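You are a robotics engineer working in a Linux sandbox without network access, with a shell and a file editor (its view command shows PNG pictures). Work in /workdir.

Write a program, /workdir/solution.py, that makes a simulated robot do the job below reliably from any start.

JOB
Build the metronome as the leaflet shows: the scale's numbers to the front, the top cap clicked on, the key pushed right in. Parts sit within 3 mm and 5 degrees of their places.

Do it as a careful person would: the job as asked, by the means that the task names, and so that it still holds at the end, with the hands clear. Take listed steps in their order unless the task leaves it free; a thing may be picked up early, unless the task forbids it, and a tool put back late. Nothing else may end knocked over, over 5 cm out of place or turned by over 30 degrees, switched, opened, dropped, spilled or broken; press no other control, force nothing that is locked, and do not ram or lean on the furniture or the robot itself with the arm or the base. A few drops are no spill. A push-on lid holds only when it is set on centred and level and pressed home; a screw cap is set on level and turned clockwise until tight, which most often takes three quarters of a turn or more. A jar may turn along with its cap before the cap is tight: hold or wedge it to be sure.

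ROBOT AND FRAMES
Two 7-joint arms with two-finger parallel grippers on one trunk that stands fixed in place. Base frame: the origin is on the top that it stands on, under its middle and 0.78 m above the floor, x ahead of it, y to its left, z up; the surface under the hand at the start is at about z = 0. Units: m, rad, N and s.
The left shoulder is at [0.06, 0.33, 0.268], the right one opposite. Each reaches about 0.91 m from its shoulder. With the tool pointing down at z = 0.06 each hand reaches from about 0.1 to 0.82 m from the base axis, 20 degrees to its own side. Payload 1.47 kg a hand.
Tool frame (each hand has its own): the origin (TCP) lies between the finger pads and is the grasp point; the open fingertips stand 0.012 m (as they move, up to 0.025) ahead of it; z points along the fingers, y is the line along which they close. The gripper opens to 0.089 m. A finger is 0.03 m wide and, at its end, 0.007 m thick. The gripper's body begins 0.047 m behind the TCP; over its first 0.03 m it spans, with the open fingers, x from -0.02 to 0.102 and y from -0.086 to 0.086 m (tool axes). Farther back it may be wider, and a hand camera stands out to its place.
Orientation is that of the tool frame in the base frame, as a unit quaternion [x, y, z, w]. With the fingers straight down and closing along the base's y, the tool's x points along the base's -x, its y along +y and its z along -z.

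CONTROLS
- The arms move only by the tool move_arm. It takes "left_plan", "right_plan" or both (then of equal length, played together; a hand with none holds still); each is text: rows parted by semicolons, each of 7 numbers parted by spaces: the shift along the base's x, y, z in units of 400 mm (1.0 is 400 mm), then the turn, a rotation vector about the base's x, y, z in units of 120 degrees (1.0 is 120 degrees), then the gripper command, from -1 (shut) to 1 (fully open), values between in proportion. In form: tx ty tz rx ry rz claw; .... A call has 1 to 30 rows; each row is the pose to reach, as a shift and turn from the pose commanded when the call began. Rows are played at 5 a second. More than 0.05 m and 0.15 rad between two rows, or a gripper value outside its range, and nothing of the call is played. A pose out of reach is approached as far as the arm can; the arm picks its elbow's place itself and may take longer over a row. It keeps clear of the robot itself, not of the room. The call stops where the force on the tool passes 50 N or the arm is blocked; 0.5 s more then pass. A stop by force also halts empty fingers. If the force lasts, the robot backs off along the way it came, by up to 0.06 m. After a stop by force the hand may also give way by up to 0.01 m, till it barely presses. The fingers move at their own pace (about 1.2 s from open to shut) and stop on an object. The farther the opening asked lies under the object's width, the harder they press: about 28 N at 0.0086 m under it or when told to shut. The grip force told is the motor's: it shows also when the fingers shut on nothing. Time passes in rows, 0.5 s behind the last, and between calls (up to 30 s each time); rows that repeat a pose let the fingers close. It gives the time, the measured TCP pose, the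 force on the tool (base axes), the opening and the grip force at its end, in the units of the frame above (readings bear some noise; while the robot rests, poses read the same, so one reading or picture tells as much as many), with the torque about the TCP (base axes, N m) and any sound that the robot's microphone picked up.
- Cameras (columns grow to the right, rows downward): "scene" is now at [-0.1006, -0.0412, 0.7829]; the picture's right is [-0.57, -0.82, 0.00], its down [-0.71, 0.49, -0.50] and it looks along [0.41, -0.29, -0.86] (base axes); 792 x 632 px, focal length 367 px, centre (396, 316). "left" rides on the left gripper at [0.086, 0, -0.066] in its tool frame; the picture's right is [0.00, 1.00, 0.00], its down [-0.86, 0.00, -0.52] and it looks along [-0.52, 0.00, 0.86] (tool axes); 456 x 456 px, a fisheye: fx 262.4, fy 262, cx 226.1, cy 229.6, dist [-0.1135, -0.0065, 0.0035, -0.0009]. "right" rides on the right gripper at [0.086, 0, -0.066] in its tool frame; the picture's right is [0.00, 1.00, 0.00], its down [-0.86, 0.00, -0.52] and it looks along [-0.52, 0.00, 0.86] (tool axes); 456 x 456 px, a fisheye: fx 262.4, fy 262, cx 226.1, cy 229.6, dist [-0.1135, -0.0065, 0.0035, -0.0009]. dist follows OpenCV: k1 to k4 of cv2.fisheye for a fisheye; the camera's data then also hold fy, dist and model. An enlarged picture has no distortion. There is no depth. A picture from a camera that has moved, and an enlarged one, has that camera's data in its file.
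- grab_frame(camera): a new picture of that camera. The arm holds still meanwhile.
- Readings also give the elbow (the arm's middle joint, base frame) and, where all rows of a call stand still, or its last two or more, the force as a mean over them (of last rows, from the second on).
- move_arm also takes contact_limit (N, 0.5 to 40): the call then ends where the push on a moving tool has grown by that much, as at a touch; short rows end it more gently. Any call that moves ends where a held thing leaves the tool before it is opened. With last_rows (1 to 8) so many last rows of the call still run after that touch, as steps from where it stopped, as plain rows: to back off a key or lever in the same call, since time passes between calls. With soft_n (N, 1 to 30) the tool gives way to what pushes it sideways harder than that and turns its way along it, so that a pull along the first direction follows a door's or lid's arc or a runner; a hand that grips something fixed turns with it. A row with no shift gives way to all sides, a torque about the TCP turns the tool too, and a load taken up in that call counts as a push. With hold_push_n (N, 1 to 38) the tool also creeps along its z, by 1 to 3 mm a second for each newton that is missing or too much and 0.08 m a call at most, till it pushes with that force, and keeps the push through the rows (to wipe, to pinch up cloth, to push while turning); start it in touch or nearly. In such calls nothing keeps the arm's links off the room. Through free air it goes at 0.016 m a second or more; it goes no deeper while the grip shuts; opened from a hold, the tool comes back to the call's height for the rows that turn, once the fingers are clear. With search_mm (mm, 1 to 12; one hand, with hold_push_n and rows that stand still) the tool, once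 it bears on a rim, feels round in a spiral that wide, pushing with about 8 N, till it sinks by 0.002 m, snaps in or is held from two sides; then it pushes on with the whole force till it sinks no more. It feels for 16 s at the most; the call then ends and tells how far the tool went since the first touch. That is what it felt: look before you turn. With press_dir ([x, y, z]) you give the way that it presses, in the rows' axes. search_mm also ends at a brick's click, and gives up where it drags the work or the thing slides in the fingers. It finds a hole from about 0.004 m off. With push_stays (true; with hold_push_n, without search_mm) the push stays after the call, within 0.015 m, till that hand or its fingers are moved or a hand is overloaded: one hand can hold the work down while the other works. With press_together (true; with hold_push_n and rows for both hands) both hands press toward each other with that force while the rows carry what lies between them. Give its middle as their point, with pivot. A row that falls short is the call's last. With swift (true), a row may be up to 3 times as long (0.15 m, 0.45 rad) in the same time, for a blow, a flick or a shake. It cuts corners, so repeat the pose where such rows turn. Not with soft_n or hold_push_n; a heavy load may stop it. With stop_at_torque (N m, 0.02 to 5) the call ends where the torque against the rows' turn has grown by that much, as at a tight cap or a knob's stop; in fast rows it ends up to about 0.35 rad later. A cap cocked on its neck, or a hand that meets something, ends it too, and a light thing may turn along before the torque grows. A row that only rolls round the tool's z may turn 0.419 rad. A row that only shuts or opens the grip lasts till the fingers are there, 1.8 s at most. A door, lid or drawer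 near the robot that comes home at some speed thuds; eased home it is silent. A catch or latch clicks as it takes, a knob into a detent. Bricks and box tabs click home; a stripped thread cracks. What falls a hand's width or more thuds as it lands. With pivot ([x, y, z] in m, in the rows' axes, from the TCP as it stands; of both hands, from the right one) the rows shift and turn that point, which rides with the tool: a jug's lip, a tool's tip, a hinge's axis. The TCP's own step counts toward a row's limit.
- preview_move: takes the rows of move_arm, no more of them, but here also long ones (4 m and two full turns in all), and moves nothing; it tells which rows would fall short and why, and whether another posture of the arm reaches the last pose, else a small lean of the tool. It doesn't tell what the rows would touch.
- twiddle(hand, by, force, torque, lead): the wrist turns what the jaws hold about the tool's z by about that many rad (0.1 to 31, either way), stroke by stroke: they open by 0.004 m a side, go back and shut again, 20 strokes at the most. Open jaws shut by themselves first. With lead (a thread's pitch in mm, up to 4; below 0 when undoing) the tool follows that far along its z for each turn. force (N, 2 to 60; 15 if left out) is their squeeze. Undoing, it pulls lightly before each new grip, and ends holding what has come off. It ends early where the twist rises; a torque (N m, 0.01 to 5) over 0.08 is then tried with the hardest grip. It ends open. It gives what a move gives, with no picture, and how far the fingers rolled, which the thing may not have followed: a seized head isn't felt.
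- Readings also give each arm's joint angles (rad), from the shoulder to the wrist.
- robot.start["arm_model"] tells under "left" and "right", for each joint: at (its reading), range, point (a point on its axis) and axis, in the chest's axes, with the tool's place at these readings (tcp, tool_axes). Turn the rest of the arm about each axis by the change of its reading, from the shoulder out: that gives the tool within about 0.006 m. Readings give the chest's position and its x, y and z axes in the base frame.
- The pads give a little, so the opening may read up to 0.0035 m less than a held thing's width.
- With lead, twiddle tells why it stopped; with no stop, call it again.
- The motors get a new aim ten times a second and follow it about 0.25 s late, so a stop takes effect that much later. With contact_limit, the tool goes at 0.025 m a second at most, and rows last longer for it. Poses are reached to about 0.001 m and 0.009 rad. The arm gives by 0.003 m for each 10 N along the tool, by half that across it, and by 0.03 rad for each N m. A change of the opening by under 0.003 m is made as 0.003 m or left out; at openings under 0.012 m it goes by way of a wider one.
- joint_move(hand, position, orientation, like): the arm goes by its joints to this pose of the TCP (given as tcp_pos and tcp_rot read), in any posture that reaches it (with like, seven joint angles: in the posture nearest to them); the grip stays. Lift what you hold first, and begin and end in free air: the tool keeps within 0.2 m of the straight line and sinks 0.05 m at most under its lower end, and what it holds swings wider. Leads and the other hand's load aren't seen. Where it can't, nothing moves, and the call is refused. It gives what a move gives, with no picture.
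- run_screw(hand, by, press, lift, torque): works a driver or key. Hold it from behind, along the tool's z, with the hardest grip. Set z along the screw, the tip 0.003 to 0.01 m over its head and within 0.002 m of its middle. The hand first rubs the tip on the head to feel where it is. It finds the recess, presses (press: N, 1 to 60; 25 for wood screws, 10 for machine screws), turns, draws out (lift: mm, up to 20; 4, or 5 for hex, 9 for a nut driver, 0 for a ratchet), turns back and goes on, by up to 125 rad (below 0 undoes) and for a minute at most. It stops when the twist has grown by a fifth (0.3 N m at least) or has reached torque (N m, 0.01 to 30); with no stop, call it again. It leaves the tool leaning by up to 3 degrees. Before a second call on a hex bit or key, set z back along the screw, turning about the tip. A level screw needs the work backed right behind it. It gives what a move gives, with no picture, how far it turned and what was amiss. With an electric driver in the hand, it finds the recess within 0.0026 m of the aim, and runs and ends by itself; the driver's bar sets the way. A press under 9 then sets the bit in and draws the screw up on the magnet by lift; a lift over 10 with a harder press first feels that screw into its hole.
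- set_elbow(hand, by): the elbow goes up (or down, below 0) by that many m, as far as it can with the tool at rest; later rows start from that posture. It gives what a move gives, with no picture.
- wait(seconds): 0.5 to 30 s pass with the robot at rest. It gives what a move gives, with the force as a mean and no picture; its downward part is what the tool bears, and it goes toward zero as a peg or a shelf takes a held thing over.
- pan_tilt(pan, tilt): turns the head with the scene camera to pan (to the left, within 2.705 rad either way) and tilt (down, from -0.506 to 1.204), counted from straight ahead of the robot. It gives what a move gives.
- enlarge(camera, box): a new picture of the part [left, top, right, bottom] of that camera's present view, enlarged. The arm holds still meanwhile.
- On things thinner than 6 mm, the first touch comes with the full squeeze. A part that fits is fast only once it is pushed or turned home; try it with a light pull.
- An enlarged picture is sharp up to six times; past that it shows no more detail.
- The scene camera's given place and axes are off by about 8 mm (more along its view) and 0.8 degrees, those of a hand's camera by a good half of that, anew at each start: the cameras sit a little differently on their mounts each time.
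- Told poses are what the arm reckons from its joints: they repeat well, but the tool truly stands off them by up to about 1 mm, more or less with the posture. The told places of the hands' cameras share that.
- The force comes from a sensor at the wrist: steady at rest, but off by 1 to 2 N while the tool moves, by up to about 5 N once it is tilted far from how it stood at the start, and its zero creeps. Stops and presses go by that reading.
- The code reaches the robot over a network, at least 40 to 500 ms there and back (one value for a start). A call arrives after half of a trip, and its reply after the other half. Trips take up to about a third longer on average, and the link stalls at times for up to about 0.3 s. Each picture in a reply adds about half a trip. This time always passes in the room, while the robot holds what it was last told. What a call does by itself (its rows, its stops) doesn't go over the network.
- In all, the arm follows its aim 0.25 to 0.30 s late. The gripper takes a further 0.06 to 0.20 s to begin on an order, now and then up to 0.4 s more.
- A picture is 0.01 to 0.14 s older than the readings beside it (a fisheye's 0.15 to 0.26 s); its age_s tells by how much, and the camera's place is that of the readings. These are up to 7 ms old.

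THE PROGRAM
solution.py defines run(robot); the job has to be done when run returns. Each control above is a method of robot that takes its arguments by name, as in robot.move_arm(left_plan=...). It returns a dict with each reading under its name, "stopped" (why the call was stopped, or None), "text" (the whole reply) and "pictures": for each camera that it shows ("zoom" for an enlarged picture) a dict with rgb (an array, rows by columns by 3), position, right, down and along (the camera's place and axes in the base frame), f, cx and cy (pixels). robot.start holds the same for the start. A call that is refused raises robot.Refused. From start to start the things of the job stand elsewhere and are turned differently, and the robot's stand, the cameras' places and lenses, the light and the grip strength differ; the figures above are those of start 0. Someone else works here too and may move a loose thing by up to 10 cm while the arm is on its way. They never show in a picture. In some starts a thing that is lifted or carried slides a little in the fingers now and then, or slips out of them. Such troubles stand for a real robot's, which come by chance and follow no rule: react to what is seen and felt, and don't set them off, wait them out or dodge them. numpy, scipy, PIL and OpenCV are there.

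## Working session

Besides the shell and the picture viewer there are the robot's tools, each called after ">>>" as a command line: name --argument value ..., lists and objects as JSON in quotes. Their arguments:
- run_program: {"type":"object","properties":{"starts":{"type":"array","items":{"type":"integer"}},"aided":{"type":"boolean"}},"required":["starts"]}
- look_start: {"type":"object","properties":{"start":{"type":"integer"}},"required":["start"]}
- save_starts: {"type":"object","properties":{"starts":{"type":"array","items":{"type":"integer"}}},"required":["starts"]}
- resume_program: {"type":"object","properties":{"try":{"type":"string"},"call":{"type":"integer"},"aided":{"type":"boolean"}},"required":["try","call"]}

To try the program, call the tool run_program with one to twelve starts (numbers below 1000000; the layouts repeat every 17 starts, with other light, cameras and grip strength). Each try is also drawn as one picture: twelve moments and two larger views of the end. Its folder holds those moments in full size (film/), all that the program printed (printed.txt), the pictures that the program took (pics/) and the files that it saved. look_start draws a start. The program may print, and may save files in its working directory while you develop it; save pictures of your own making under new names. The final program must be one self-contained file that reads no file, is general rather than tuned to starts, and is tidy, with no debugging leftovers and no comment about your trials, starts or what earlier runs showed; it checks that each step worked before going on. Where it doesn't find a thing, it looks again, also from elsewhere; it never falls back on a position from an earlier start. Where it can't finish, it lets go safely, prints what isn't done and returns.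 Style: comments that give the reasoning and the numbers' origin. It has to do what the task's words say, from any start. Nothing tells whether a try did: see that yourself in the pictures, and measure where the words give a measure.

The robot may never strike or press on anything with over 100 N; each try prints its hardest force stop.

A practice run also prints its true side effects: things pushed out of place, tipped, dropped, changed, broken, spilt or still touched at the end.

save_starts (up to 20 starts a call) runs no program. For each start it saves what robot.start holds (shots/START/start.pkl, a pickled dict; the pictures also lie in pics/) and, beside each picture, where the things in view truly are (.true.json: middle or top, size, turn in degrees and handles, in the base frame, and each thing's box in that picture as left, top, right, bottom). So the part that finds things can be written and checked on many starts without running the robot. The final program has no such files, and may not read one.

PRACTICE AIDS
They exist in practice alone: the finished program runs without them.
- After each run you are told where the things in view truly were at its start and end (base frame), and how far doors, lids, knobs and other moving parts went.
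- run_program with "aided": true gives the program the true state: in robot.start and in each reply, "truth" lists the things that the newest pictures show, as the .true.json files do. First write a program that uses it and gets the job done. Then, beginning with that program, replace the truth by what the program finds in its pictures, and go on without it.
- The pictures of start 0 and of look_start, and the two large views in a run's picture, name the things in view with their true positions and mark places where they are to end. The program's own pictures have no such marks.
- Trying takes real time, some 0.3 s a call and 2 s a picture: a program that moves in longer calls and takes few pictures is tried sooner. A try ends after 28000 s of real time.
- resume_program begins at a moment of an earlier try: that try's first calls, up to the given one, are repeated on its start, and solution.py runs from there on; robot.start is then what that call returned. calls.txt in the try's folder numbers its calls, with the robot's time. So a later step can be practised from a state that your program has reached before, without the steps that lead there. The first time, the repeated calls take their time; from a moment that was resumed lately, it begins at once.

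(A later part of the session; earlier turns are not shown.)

```bash
cd /workdir && ls && wc -l src/*.py && cat src/j_job.py
```

```text
dev
pics
runs
shots
solution.py
src
src_016
src_019
start0
   98 src/a_geom.py
  100 src/b_arm.py
  103 src/c_shape.py
  241 src/d_parts.py
  238 src/e_vision.py
   54 src/f_camera.py
  266 src/g_bench.py
  189 src/h_eyes.py
  261 src/j_job.py
 1550 total


# ----------------------------------------------------------------------- job

GIVE = 0.4 * MM         # of the arm and the pads together, for each newton of push
TRIES = 7               # for each part


class Job:
    def __init__(self, robot):
        self.bench = Bench(robot)
        self.hand = Hand(robot, self.bench)
        self.arm = self.hand.arm
        self.backstop = Backstop(robot)
        self.eyes = Eyes(robot, self.bench, self.hand)

    def over(self, part, tool):
        """The tool's pose, raised till the fingers are clear over the part and what stands by it."""
        top = max(other.corners()[:, 2].max() for other in self.bench.kit
                  if other is part or other.fitted and part.at_seat())
        return shift(z=max(top + 1.5 * CLEAR - apply(tool, hand_skin(0.018))[:, 2].min(), 0)) @ tool

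    def grasp(self, part, grip):
        """Looks at the part from over it and again from around it, and shuts the fingers on it."""
        hand, seated = self.hand, part.at_seat()
        self.arm.set_opening(max(grip.opening, 0.05))
        hand.travel(self.over(part, part.pose @ grip.pose))
        if not seated:
            self.eyes.see(part)
        tool = part.pose @ grip.pose
        self.arm.set_opening(grip.opening)
        hand.slide(at_height(tool, self.arm.aim[2, 3]), rest=2)
        hand.slide(tool, 0.005, rest=1, contact_limit=5)
        if norm(place_of(tool) - place_of(self.arm.pose)) > 2.5 * MM:
            raise Trouble("the fingers met something over the %s" % part.name)
        if not seated:
            self.eyes.see(part, part.look_alikes)
        hand.close_on(part, grip)

    def lift(self, part):
        """Lifts the part clear of the mat or its holder, even if it slides on the way."""
        hand = self.hand
        hand.slide_by((0, 0, 0.012) if not self.bench.in_holder(part, part.pose)
                      else 0.055 * part.pose[:3, 2], 0.006, rest=2)
        self.eyes.see_held()

    def feel_for_hole(self, way, free):
        """Lets the arm's own search find a hole, and takes its push off again."""
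        self.hand.play([self.arm.aim] * 3, hold_push_n=5, search_mm=3, press_dir=way.tolist())
        self.arm.aim = shift(*way * GIVE * ((free - self.arm.force) @ way)) @ self.arm.pose

    def set_down(self, part, place):
        hand, down = self.hand, np.array([0, 0, -1.0])
        in_holder = self.bench.in_holder(part, place)
        over = shift(z=0.045 if in_holder else 0.015) @ place
        hand.travel(over @ inv(hand.hold))
        self.eyes.see_held(must=False)
        hand.slide(over @ inv(hand.hold), rest=1)
        free = self.arm.force
        hand.slide(shift(z=-0.008) @ place @ inv(hand.hold), 0.002, contact_limit=3)
        if in_holder and part.pose[2, 3] - place[2, 3] > 0.01:
            self.feel_for_hole(down, free)
            hand.slide_by(down * (part.pose[2, 3] - place[2, 3] + 0.008), 0.002, contact_limit=3)
        note("set down", inv(place) @ part.pose)

    def insert(self, part):
        """Leads the held part into its seat and presses it. Returns whether it felt home."""
        hand = self.hand
        for _ in range(4):
            self.eyes.line_up(part)
            way = part.goal()[:3, :3] @ part.way
            off = part.goal(part.left_to_go()) @ inv(hand.hold)
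            if part.name == "weight":
                # It passes the scale's top 3.6 mm off; the rod's tip finds its hole from 2 mm.
                back = apply(inv(part.base.goal()) @ part.goal(part.depth), part.nose)[0] - 2.2 * MM
                off = shift(*-max(back, 0) * part.goal()[:3, 0]) @ off
            hand.slide(off, 0.006, rest=1)
            free = self.arm.force
            hand.slide_by(way * (part.left_to_go() + 6 * MM), 0.002 if part.depth < 0.1 else 0.004,
                          contact_limit=3.5)
            note("left", part.left_to_go() / MM, "force", self.arm.force - free, "at", inv(part.goal()) @ part.pose)
            early = part.left_to_go() - part.depth
            if early > 3 * MM and part.name in ("scale", "rod"):
                # It has slid along its length, which the camera, looking along it, hardly sees.
                hand.taken = hand.hold = hand.taken @ shift(*early * part.way)
            elif early > -2 * MM and part.name in ("scale", "rod", "key"):
                self.feel_for_hole(way, free)
                note("search", "force", self.arm.force - free, "at", inv(part.goal()) @ part.pose)
            if part.left_to_go() < part.depth - {"movement": 0, "cap": 0, "weight": 4}.get(part.name, 1.5) * MM:
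                home = self.press(part, free)
                if part.left_to_go() < 2.5 * MM:
                    return home
            hand.slide_by(-way * max(part.depth + 3 * MM - part.left_to_go(), 5 * MM), 0.004)
            hand.slide(off, 0.006)
        raise Trouble("the %s does not go in" % part.name)

    def press(self, part, free):
        """Pushes the held part on in small steps. Returns whether it felt home.

        free is the force that was read in free air.
        """
        way = part.goal()[:3, :3] @ part.way

        def push_on(by):
            load = self.arm.force - free
            aside = load - way * (load @ way)
            if part.name == "key":
                # A quarter of the push, downward, keeps the movement from tipping on its pegs.
                aside[2] = min(aside[2] + 0.25 * load @ way, 0.5)
            self.hand.slide_by(way * by + 0.4 * GIVE * aside)
            push = (free - self.arm.force) @ way
            self.backstop.push_back(push, self.arm.reply)
            profile.append("%.1f:%.0f%s" % (part.left_to_go() / MM, push, self.arm.reply.get("heard", "")))
            return push

        profile = []
        self.arm.heard, felt, push, stalls, home = "", [], 0, 0, False
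        part.presses += 1
        sliding = min(1 + 5 * part.presses, 30)
        for _ in range(30):
            left = part.left_to_go()
            felt.append((left, push))
            # At a stop, 4.5 N more move the hand by under a mm.
            firm = any(push - before > 4.5 and there - left < MM for there, before in felt)
            if part.name == "cap":
                most, home = 37, "snap" in self.arm.heard and push > 14
            elif part.name == "key":
                sliding = max(sliding, push) if left > 1.5 * MM else sliding
                most, home = min(sliding + 12, 37), left < 1.5 * MM and firm and push > sliding + 5
            else:
                most, home = 6, left < 2.5 * MM and push > 5
            stalls += push > most
            if home or stalls > 3 or left < -9 * MM:
                break
            push = push_on(min(1.5 * MM, GIVE * (most + 3 - push)))
        for _ in range(12):
            if push < 2.5:
                break
            push = push_on(-GIVE * min(push - 1, 6))
        note("press", *profile, "force", self.arm.force - free, home, inv(part.goal()) @ part.pose)
        return home or "snap" in self.arm.heard

    def stance(self, part):
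        """The pose in which a part with play in its seat is let go.

        The rod can't stand free. It is leaned to the front, where the weight
        passes the scale, and a little toward the key, whose push goes the other way.
        """
        if part.name == "rod":
            return part.goal() @ turn(0.4 * DEG, -1.3 * DEG)
        if part.name == "weight":
            # Let go half way, it ends on the rod's upper side, nearest to the middle.
            return part.base.goal() @ turn(0.3 * DEG, -0.85 * DEG) @ part.seat
        return part.goal()

    def settle(self, part):
        """Brings the held part into its stance and loosens the fingers, so that it comes to rest between them."""
        hand = self.hand
        if part.name in ("weight", "case"):
            hand.slide(at_height(self.arm.aim, self.arm.pose[2, 3] + MM))
        tool = at_height(self.stance(part) @ inv(hand.hold), self.arm.pose[2, 3])
        hand.slide(tool, 0.7 * MM, rest=1)
        hand.slide_by(0.7 * (place_of(tool) - place_of(self.arm.pose)), rest=1)
        note("settle", inv(self.stance(part)) @ part.pose, self.arm.force)
        hand.open(hand.width + 3.5 * MM)
        hand.slide(self.arm.aim, rest=5)
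        part.pose = self.stance(part)
        if part.name == "weight":
            part.base.pose = self.stance(part.base)

    def let_go(self, part):
        self.hand.open(self.hand.grip.opening)
        self.hand.slide(self.over(part, self.arm.aim), rest=1)
        self.backstop.withdraw()

    def fit_part(self, part):
        """Moves the part one step on: to a better place for taking it, into its seat, or home in it."""
        seated = part.at_seat()
        grip, part.pose, place = self.bench.plan(part)
        note("==", part.name, part.grips.index(grip), seated, place is not None and inv(self.bench.board) @ place)
        self.grasp(part, grip)
        if not seated:
            self.lift(part)
        if place is not None:
            self.set_down(part, place)
            self.let_go(part)
            return
        if part.name == "key":
            self.backstop.set_against(self.bench["plinth"].pose)
        home = self.press(part, self.arm.force) if seated else self.insert(part)
        if part.name in ("scale", "rod", "weight", "case"):
            self.settle(part)
        else:
            part.pose = part.goal()
        self.let_go(part)
        for thing in self.eyes.inspect(part):
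            if thing is part or thing.name in ("scale", "rod"):
                thing.fitted = thing.in_place()
        # A stop that was not felt clearly is felt for once more; the cap must be heard.
        if not home and (part.presses < 2 or part.name == "cap"):
            part.fitted = False
        if part.name == "rod" and part.presses < 3 and (inv(part.goal()) @ part.pose)[0, 2] > 0.3 * DEG:
            part.fitted = False

    def free_hands(self):
        """Leaves what is held in its seat or where it was taken, and draws both hands off."""
        hand, part = self.hand, self.hand.part
        if part and not part.at_seat():
            self.set_down(part, hand.source)
        if part:
            self.let_go(part)
        elif self.bench.board is not None:
            hand.draw_off()
        self.backstop.withdraw()

    def build(self):
        bench = self.bench
        self.backstop.park()
        self.eyes.calibrate()
        trouble = None
        while bench.loose():
            part = bench.loose()[0]
            part.tries += 1
            if part.tries > TRIES:
                raise trouble or Trouble("the %s does not stay in its place" % part.name)
            try:
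                if trouble:
                    self.free_hands()
                    self.eyes.survey([bench["plinth"], *bench.loose()])
                elif part.pose is None:
                    self.eyes.survey(bench.loose())
                if part.pose is None:
                    raise Trouble("the %s is not to be seen" % part.name)
                self.fit_part(part)
                trouble = None
            except Trouble as reason:
                note("TROUBLE", reason)
                print("Trying again: %s." % reason)
                trouble = reason
        self.hand.travel(hand_pose(apply(bench.board, (-0.02, -0.25, 0.28)), -60 * DEG))

    def give_up(self, reason):
        try:
            self.free_hands()
        except Trouble:
            # The part can't be taken back, so it is lowered on the spot.
            self.arm.move(shift(z=-0.3) @ self.arm.aim, 0.004, contact_limit=3)
            self.hand.open(self.arm.opening + 0.01)
            self.arm.move(shift(z=0.08) @ self.arm.aim, 0.005, contact_limit=8)
            self.backstop.withdraw()
        print("Stopped: %s. Not fitted: %s." % (
            reason, ", ".join(part.name for part in self.bench.loose()) or "nothing"))


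def run(robot):
    job = Job(robot)
    try:
        job.build()
        print("The metronome is built.")
    except Trouble as reason:
        job.give_up(reason)
```

```bash
cd /workdir && cat src/g_bench.py src/h_eyes.py
```

```text
# --------------------------------------------------------------------- bench

CLEAR = 10 * MM         # kept from all things on the way: rows cut corners by a few mm
TIGHT = 2 * MM          # the least room that the hand is lowered into: twice its error


class Bench:
    """What stands where: for keeping the hand clear and telling what hides what."""

    def __init__(self, robot):
        self.shoulder = np.add(robot.start["chest position"],
                               robot.start["arm_model"]["right"]["point"][0])
        # The arm keeps its hand 80 mm from the axis of the column that it stands on.
        self.column = Shape().barrel((0, 0, -270), (0, 0, 50), 80)
        self.kit = make_kit()
        self.fittings, self.surroundings = fittings_shape(), surroundings_shape()
        self.board = None

    def __getitem__(self, name):
        return next(part for part in self.kit if part.name == name)

    def loose(self):
        return [part for part in self.kit if not part.fitted]

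    def put(self, part, pose):
        """Gives the part a new pose. What is fitted on the plinth goes along with that."""
        if part.base is None:
            for other in self.kit[1:]:
                if other.fitted:
                    other.pose = pose @ inv(part.pose) @ other.pose
        part.pose = pose

    def in_holder(self, part, pose):
        return (part.holder is not None and tilt_of(pose) < 10 * DEG
                and norm(place_of(self.board @ part.holder) - place_of(pose)) < 8 * MM)

    def things(self, *without):
        return [(self.fittings, self.board)] + [(part.shape, part.pose) for part in self.kit
                                                if part.pose is not None and part not in without]

    def gap(self, points, enough, *without):
        """How far the points are from the nearest thing, up to enough."""
        for shape, pose in [(self.surroundings, self.board), (self.column, shift(*self.shoulder)),
                            *self.things(*without)]:
            enough = shape.gap(apply(inv(pose), points), enough)
        return enough

    def rest_yaw(self, tool):
        """The yaw at which the wrist is unwound there: the camera faces away from the shoulder."""
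        outward = place_of(tool) - self.shoulder
        return 0.8 * np.arctan2(outward[1], outward[0])

    def winding(self, tool):
        """How far the wrist is wound. Wound far to the right, the elbow swings toward the head."""
        return wrap(yaw_of(tool) - self.rest_yaw(tool), middle=20 * DEG)

    def spare_reach(self, tool):
        """By how much the arm could fold further at this pose.

        The wrist joint lies 0.247 m behind the TCP and 0.076 m aside, toward the
        shoulder. The elbow's stop keeps it 0.134 m from there.
        """
        shoulder = apply(inv(tool), self.shoulder)
        return np.hypot(norm(shoulder[:2]) - 0.076, shoulder[2] + 0.247) - 0.134

    def room_for(self, part, grip, pose):
        """The open hand's clearance at the part, were it there, and on its way up."""
        tool, gap = pose @ grip.pose, CLEAR
        skin = apply(tool, hand_skin(grip.opening))
        if self.spare_reach(tool) < 8 * MM or skin[:, 2].min() < BOARD_TOP + TIGHT:
            return 0.0
        for rise in (0, 0.015, 0.03, 0.05):
            if gap > TIGHT:
                gap = self.gap(skin + (0, 0, rise), gap, part)
        return gap

    def takes(self, part, pose, grips):
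        """Yields the ways to take the part at pose: their worth, the grip and the twin pose."""
        for grip in grips:
            for twin in part.twins:
                room = self.room_for(part, grip, pose @ twin)
                if room > TIGHT:
                    # Room counts most, then a sure grip, then an unwound wrist.
                    wound = sum(self.winding(end @ grip.pose) ** 2 for end in (pose @ twin, part.goal()))
                    yield min(room, 6 * MM) / MM - grip.rank - wound / 6, grip, pose @ twin

    def grips_for(self, part, pose):
        return [grip for grip in part.grips if not grip.makeshift and self.room_for(part, grip, pose) > TIGHT]

    def free_places(self, part):
        """Poses on the mat where the part could stand well apart, the nearest first."""
        places = [self.board @ shift(x, y) for x in (-0.04, -0.01, 0.02) for y in np.arange(-0.3, 0.31, 0.04)]
        for place in sorted(places, key=lambda place: norm(place_of(place) - place_of(part.pose))):
            for spin in spins(12):
                if self.gap(apply(place @ spin, part.shape.points()), 2 * CLEAR, part) > 1.5 * CLEAR:
                    yield place @ spin

    def plan(self, part):
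        """The part's next move: to its seat (None), or to a place where it can be taken for that."""
        for_seat = self.grips_for(part, part.goal())
        if part.at_seat():
            for grip in for_seat:
                if self.room_for(part, grip, part.pose) > TIGHT:
                    return grip, part.pose, None
            raise Trouble("the hand can't get at the %s" % part.name)
        takes = sorted(self.takes(part, part.pose, part.grips), key=lambda take: -take[0])
        for _, grip, pose in takes:
            if grip in for_seat:
                return grip, pose, None
        for place in self.free_places(part) if takes else ():
            if any(worth > 4 for worth, _, _ in self.takes(part, place, for_seat)):
                for _, grip, pose in takes[:3]:
                    if self.room_for(part, grip, place) > 2 * TIGHT:
                        return grip, pose, place
        raise Trouble("the hand can't get at the %s" % part.name)


class Hand:
    """The working hand: goes round things, and keeps track of what it holds."""

    def __init__(self, robot, bench):
        self.arm, self.bench = Arm(robot, "right"), bench
        self.part = None        # the part in the fingers
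        self.grip = None        # the grip on it
        self.width = None       # the opening on it
        self.source = None      # where it was taken
        self.taken = None       # its pose in the tool's frame as it was taken
        self.hold = None        # and as it was last seen

    def route(self, goal):
        """Rows that lead round or over things to goal, no higher than they must."""
        bench, start = self.bench, self.arm.aim
        swing = bench.rest_yaw(goal) + bench.winding(goal) - self.arm.wound_yaw()
        if self.part:
            skin = np.vstack([hand_skin(self.width), apply(self.hold, self.part.shape.points())])
        else:
            skin = np.vstack([hand_skin(self.arm.opening), hand_skin(self.arm.asked)])

        def gap(pose):
            points = apply(pose, skin)
            return bench.gap(points, min(CLEAR, points[:, 2].min() - BOARD_TOP), self.part)

        ends, known = [(end[:2, 3], gap(end)) for end in (start, goal)], {}

        def clear(pose):
            """Close to an end of the way, it may be as tight as it is there."""
            least = min(there + norm(pose[:2, 3] - place) / 4 for place, there in ends)
            return bench.spare_reach(pose) > 2 * MM and gap(pose) > min(least, CLEAR) - 1.5 * MM

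        def passable(first, last, by):
            key = (first.tobytes(), last.tobytes())
            if key not in known:
                poses = rows_between(first, last, 0.012, by)
                known[key] = all(map(clear, poses[::-5] + poses))
            return known[key]

        def legs(stop, out, back):
            first, last = at_height(start, out), at_height(goal, back)
            if stop is None:
                return [(start, first, 0), (first, last, swing), (last, goal, 0)]
            corners = [start, first] + [moved_to(end, (*stop, height)) for end, height in (
                (start, out), (start, max(out, back)), (goal, max(out, back)), (goal, back))]
            corners += [last, goal]
            return list(zip(corners, corners[1:], (0, 0, 0, swing, 0, 0, 0)))

        def cost(way):
            """Height counts double: a part that slips should not fall far."""
            return len(way) * 0.01 + sum(norm((a - b)[:3, 3] * (1, 1, 2)) for a, b, _ in way)

        # The wrist turns on the way or, where there is no room for that, at a stop.
        stops = [None, start[:2, 3], goal[:2, 3]] + [
            apply(bench.board, (-0.03, y, 0))[:2] for y in np.arange(-0.3, 0.31, 0.1)]
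        heights = [end[2, 3] + rise for end in (start, goal)
                   for rise in (0, 0.015, 0.03, 0.06, 0.1, 0.15, 0.22, 0.3)]
        for way in sorted((legs(stop, out, back) for stop in stops
                           for out in heights for back in heights), key=cost):
            if all(passable(*leg) for leg in way[-1:] + way):
                return [pose for first, last, by in way if by or not np.allclose(first, last)
                        for pose in rows_between(first, last, 0.025, by) + [last]]
        raise Trouble("there is no clear way for the hand")

    def play(self, poses, **options):
        """Plays rows; returns whether they all ran. Raises if the part is lost."""
        stopped = self.arm.play(poses, **options)
        note("stop", stopped) if stopped else None
        if self.part:
            self.part.pose = self.arm.pose @ self.hold
            if "left the tool" in (stopped or "") or self.arm.opening < self.width / 2:
                name, self.part.pose, self.part = self.part.name, None, None
                raise Trouble("the %s slipped out of the fingers" % name)
        return not stopped

    def travel(self, goal):
        if not self.play(self.route(goal) + [goal]):
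            raise Trouble("the arm was stopped on its way")

    def slide(self, goal, step=0.012, rest=0, **options):
        """Goes straight to goal; returns whether it got there."""
        return self.play(rows_between(self.arm.aim, goal, step) + [goal] * rest, **options)

    def slide_by(self, way, step=0.012, rest=0, **options):
        return self.slide(shift(*way) @ self.arm.aim, step, rest, **options)

    def close_on(self, part, grip):
        self.arm.grip(0.0)
        # The pads give by up to 3.5 mm.
        if not max(grip.width - 4 * MM, grip.width / 3) < self.arm.opening < grip.width + 3 * MM:
            raise Trouble("the fingers shut to %.1f mm on the %s" % (self.arm.opening / MM, part.name))
        self.part, self.grip, self.width, self.source = part, grip, self.arm.opening, part.pose
        self.taken = self.hold = inv(self.arm.pose) @ part.pose

    def open(self, opening):
        self.part = None
        self.arm.grip(opening)

    def draw_off(self):
        """Opens the empty fingers a little and rises to where they can open fully."""
        self.open(max(self.arm.opening + 0.006, 0.02))
        skin = apply(self.arm.aim, hand_skin(FULL_OPENING))
        rise = max(np.arange(0.03, 0.13, 0.015), key=lambda rise: self.bench.gap(skin + (0, 0, rise), CLEAR))
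        self.slide_by((0, 0, rise), 0.005, contact_limit=8)


class Backstop:
    """The left hand, which keeps the loose plinth from sliding away from the key."""

    def __init__(self, robot):
        self.arm, self.trail, self.touching = Arm(robot, "left"), [], False
        self.way = self.free = None

    def park(self):
        """Out of the right arm's way, passing in front of the lamp."""
        for place in ((0.24, self.arm.aim[1, 3], 0.46), (0.26, 0.3, 0.5)):
            self.arm.move(moved_to(self.arm.aim, place))

    def set_against(self, plinth):
        # Rolled by 35 degrees, the hand clears the case, and the shut fingers meet
        # the plinth's side with an edge half way up it.
        near = (plinth @ shift(0, 0.078, 0.008) @ turn(x=-35 * DEG) @ hand_pose((0, 0, 0), np.pi)
                @ shift(z=-finger_reach(0)))
        self.arm.set_opening(0)
        for pose in (moved_to(self.arm.aim, (0.24, 0.1, 0.3)), shift(-0.05, 0.03, 0.1) @ near, near):
            self.trail.append(self.arm.aim)
            if self.arm.move(pose, 0.025, rest=2):
                raise Trouble("the left arm was stopped on its way")
        self.trail.append(near)
        self.way, self.free = -plinth[:3, 1], self.arm.force
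        if not self.arm.move(shift(*0.02 * self.way) @ near, 0.7 * MM, contact_limit=2.5):
            raise Trouble("the left hand found no plinth")
        self.touching = True

    def push_back(self, push, reply):
        """Takes up two thirds of the key's push; the plinth's friction on the mat holds the rest."""
        if self.touching:
            self.arm.read(reply)
            missing = 0.67 * push - (self.free - self.arm.force) @ self.way
            if abs(missing) > 1.5:
                self.arm.move(shift(*0.3 * MM * missing * self.way) @ self.arm.aim)
            note("back", push, missing, (self.free - self.arm.force) @ self.way, self.arm.pose[1, 3] / MM)

    def withdraw(self):
        self.touching = False
        while self.trail:
            self.arm.move(self.trail.pop(), 0.025, rest=1)


# ---------------------------------------------------------------------- eyes

SURE = 0.55             # true fits find over half of their edges
FOUND = 0.42            # chance fits of all but the smallest part find a third at the most
GLIMPSED = 0.3          # enough where a part is known to be, though partly hidden
STANDING = (4, 4, 0.5, 0.3, 0.3, 5)     # spreads for a part that stands on the mat
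IN_HAND = (2, 1, 2, 0.7, 1.5, 1)        # and for one in the fingers, in the tool's axes
# For looking over the board: the y looked at, the distance and the hand's yaw.
LOOKOUTS = ((-0.2, 0.48, -90), (0.2, 0.38, -90), (0.03, 0.4, 90), (0.25, 0.3, 90),
            (-0.15, 0.42, 90), (-0.3, 0.42, 0), (0, 0.45, 0))


def best(results):
    return max(results, key=lambda result: result[1], default=(None, 0.0))


class Eyes:
    """Takes the camera round, and keeps the parts' poses on the bench up to date."""

    def __init__(self, robot, bench, hand):
        self.bench, self.hand, self.arm = bench, hand, hand.arm
        self.camera = Camera(robot, self.arm)

    def fly(self, place, yaw, lean=0):
        """A move high over the bench, for as long as nothing is known of it."""
        goal = hand_pose(place, yaw * DEG, lean * DEG)
        rows = rows_between(self.arm.aim, goal, swing=yaw * DEG - self.arm.wound_yaw())
        if self.arm.play(rows + [goal] * 2):
            raise Trouble("the arm was stopped on its way")

    def calibrate(self):
        plinth = self.bench["plinth"]

        def sight(view, middle, half_size, yaws):
            return best(fit_pose([view], plinth.shape, pose, (5, 5, 5, 0.5, 0.5, 2))
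                        for pose in sweep(view, plinth.shape, middle, half_size, yaws, 3))

        self.fly((0.2, -0.65, 0.33), -130)
        self.fly((0.29, -0.33, 0.33), -90, 20)
        view = self.camera.look([(0.1, -0.58, 0), (0.45, -0.08, 0)])
        first, share = sight(view, np.array([0.28, -0.33, BOARD_TOP]), (0.12, 0.2), np.arange(-20, 21, 4) * DEG)
        sightings, shares = [(view, first)], [share]
        for yaw, lean in ((110, 20), (90, -10), (30, 0), (-60, -10), (-150, 0)):
            place = (*first[:2, 3], 0.25) - 0.1 * hand_pose((0, 0, 0), yaw * DEG, lean * DEG)[:3, 2] * (1, 1, 0)
            self.fly(place, yaw, lean)
            view = self.camera.look(apply(first, plinth.shape.corners), 0.03)
            pose, share = sight(view, place_of(first), (0.03, 0.03), [yaw_of(first)])
            sightings.append((view, pose))
            shares.append(share)
        board, miss = self.camera.calibrate(sightings, np.array(rectangle((-60, 60), (-60, 60), 14)) * MM)
        note("board", board, "miss", miss, np.array(shares) * 100)
        self.bench.board = plinth.pose = board

    def look_at(self, point, distance, half_size, yaw=-90, slant=0):
        """Takes the empty hand to where it sees the point, from about that side."""
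        self.arm.set_opening(FULL_OPENING)
        skin = hand_skin(FULL_OPENING)
        for change in (0, 20, -20, 45, -45, 90, -90, 135, -135, 180):
            for lean in (18 - slant, 18 - slant / 2, 5, -10):
                pose = hand_pose((0, 0, 0), (yaw + change) * DEG, lean * DEG)
                # Past the fingers, the view is free round a line 18 degrees off the tool's axis.
                seen = place_of(self.camera.mount) + apply(turn(y=-18 * DEG), (0, 0, distance))
                pose = moved_to(pose, point - apply(pose, seen))
                if (self.bench.spare_reach(pose) > 0.02 and abs(self.bench.winding(pose)) < 150 * DEG
                        and self.bench.gap(apply(pose, skin), 3 * CLEAR) > 2 * CLEAR):
                    self.hand.travel(pose)
                    return self.camera.look([point], half_size)
        raise Trouble("there is no place to look from")

    def search(self, view, part, middle, half_size, lost):
        """The part's likeliest pose round middle, and its share of edges found."""
        bench = self.bench
        screens = bench.things(*lost)
        likely = [part.pose] if part.fitted else [part.goal()] if part.tries and part.base.fitted else []
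        for pose in likely + ([] if part.holder is None else [bench.board @ part.holder]):
            if view.shows(apply(pose, part.shape.corners)).all():
                pose, share = fit_pose([view], part.shape, pose, part.play, screens, tries=3)
                if share > FOUND:
                    return pose, 1.0
        if part.holder is not None:
            return None, 0.0

        def stands_free(pose):
            """What seems to stand within another thing is a part of that."""
            inside = min(part.shape.gap(apply(inv(pose) @ there, shape.points()), CLEAR)
                         for shape, there in screens)
            return min(inside, bench.gap(apply(pose, part.shape.corners), CLEAR, *lost) / 3) > -1.5 * MM

        yaws = np.arange(-40, 41, 4) if part.fitted else np.arange(0, 360 / len(part.twins), 8)
        poses = sweep(view, part.shape, np.r_[middle[:2], BOARD_TOP], half_size, yaws * DEG, 8)
        return best(result for result in (fit_pose([view], part.shape, pose, STANDING) for pose in poses)
                    if stands_free(result[0]))

    def survey(self, parts):
        """Looks over the board, from one place after another, till the parts are found."""
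        bench = self.bench
        found = {part: (None, 0.0) for part in parts}
        for y, distance, yaw in LOOKOUTS:
            # A part that has given trouble is looked for more thoroughly.
            lost = [part for part in parts if found[part][1] < min(SURE + 0.1 * max(part.tries - 2, 0), 1)]
            if not lost:
                break
            middle = apply(bench.board, (-0.02, y, 0))
            view = self.look_at(middle, distance, 0.45 * distance, yaw)
            for part in sorted(lost, key=lambda part: -part.size):
                pose, share = self.search(view, part, middle, (0.14, 0.4 * distance), lost)
                note("find", part.name, inv(bench.board) @ pose, share) if share > 0.4 else None
                if share > max(found[part][1], FOUND):
                    found[part] = pose, share
                    bench.put(part, pose)
                if found[part][1]:
                    lost.remove(part)
        for part in parts:
            if not part.fitted:
                part.pose = found[part][0]

    def see(self, part, turns=(np.eye(4),)):
        """Measures a part from where the hand is."""
        view = self.camera.look(part.corners(), 0.015)
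        pose, share = best(fit_pose([view], part.shape, part.pose @ spin,
                                    STANDING if part.holder is None else part.play,
                                    self.bench.things(part), tries=3) for spin in turns)
        note("see", part.name, inv(part.pose) @ pose, share)
        if share < 0.4:
            raise Trouble("the %s is not where it was" % part.name)
        part.pose = pose

    def see_held(self, views=None, must=True):
        """Measures how the part lies in the fingers: it may have slid down or swung."""
        hand, part = self.hand, self.hand.part
        views = views or [self.camera.look(part.corners(), 0.02)]
        tool, screens = views[0].tool, self.bench.things(part)

        def fit_slid(by, spreads, tries):
            return fit_pose(views, part.shape, shift(z=-by) @ tool @ hand.taken, spreads, screens,
                            tool @ shift(z=0.012), tries)

        pose, share = fit_slid(0, IN_HAND, 3)
        slid, slid_share = best(fit_slid(by, (4, 1, 4, 1, 8, 1), 2) for by in (6 * MM, 14 * MM))
        if slid_share > share + 0.08:
            pose, share, hand.taken = slid, slid_share, inv(tool) @ slid
            note("SLID")
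        note("held", part.name, inv(tool @ hand.hold) @ pose, share, slid_share)
        if share > GLIMPSED + 0.05:
            part.pose, hand.hold = pose, inv(tool) @ pose
        elif must:
            raise Trouble("the %s can't be made out in the fingers" % part.name)

    def line_up(self, part):
        """Holds the part off its seat and measures both in the same pictures."""
        hand, views = self.hand, []
        seen = self.bench["plinth"] if part.name == "key" else part.base
        for hover in part.hovers:
            hand.travel(part.goal(part.depth) @ shift(*hover) @ inv(hand.hold))
            mouth = apply(part.goal(part.depth), part.nose)
            views += [self.camera.look([*part.corners(), *seen.corners()], 0.008),
                      self.camera.look([mouth, apply(part.pose, part.nose)], 0.03)]
        self.see_held(views[-2:])
        pose, share = fit_pose(views, seen.shape, seen.pose, np.divide(seen.play, 2), self.bench.things(seen), tries=2)
        note("base", seen.name, inv(seen.pose) @ pose, share)
        if share < GLIMPSED:
            raise Trouble("the %s is not where it was" % seen.name)
        if part.name != "case":     # which hides too much of the plinth for a close measure
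            self.bench.put(seen, pose)

    def inspect(self, part):
        """Measures a part on its seat, and those by it, from two sides. Returns them."""
        names = {"rod": ["movement", "scale"], "weight": ["movement", "scale", "rod"], "key": ["plinth"]}
        things = [self.bench[name] for name in names.get(part.name, [part.base.name])] + [part]
        size = max(thing.size for thing in things)
        views = [self.look_at(apply(part.pose, part.middle), 0.19 + size / 2, 0.02 + 0.6 * size, yaw, 40)
                 for yaw in sorted(part.sides, key=lambda yaw: abs(yaw * DEG - self.arm.wound_yaw()))]
        for thing in things:
            screens = self.bench.things(thing)
            pose, share = fit_pose(views, thing.shape, thing.pose, thing.play, screens, tries=4)
            if thing is part:
                # It may also stand proud of its seat.
                proud = fit_pose(views, part.shape, part.goal(5 * MM), np.add(part.play, 2), screens, tries=4)
                note("proud", inv(part.goal()) @ proud[0], proud[1])
                pose, share = proud if proud[1] > share + 0.1 else (pose, share)
            note("check", thing.name, inv(thing.goal() if thing.base else self.bench.board) @ pose, share)
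            if share > GLIMPSED:
                self.bench.put(thing, pose)
            elif thing is part or thing.name in ("scale", "rod"):
                thing.fitted = False
                raise Trouble("the %s is not on its seat" % thing.name)
        return things
```

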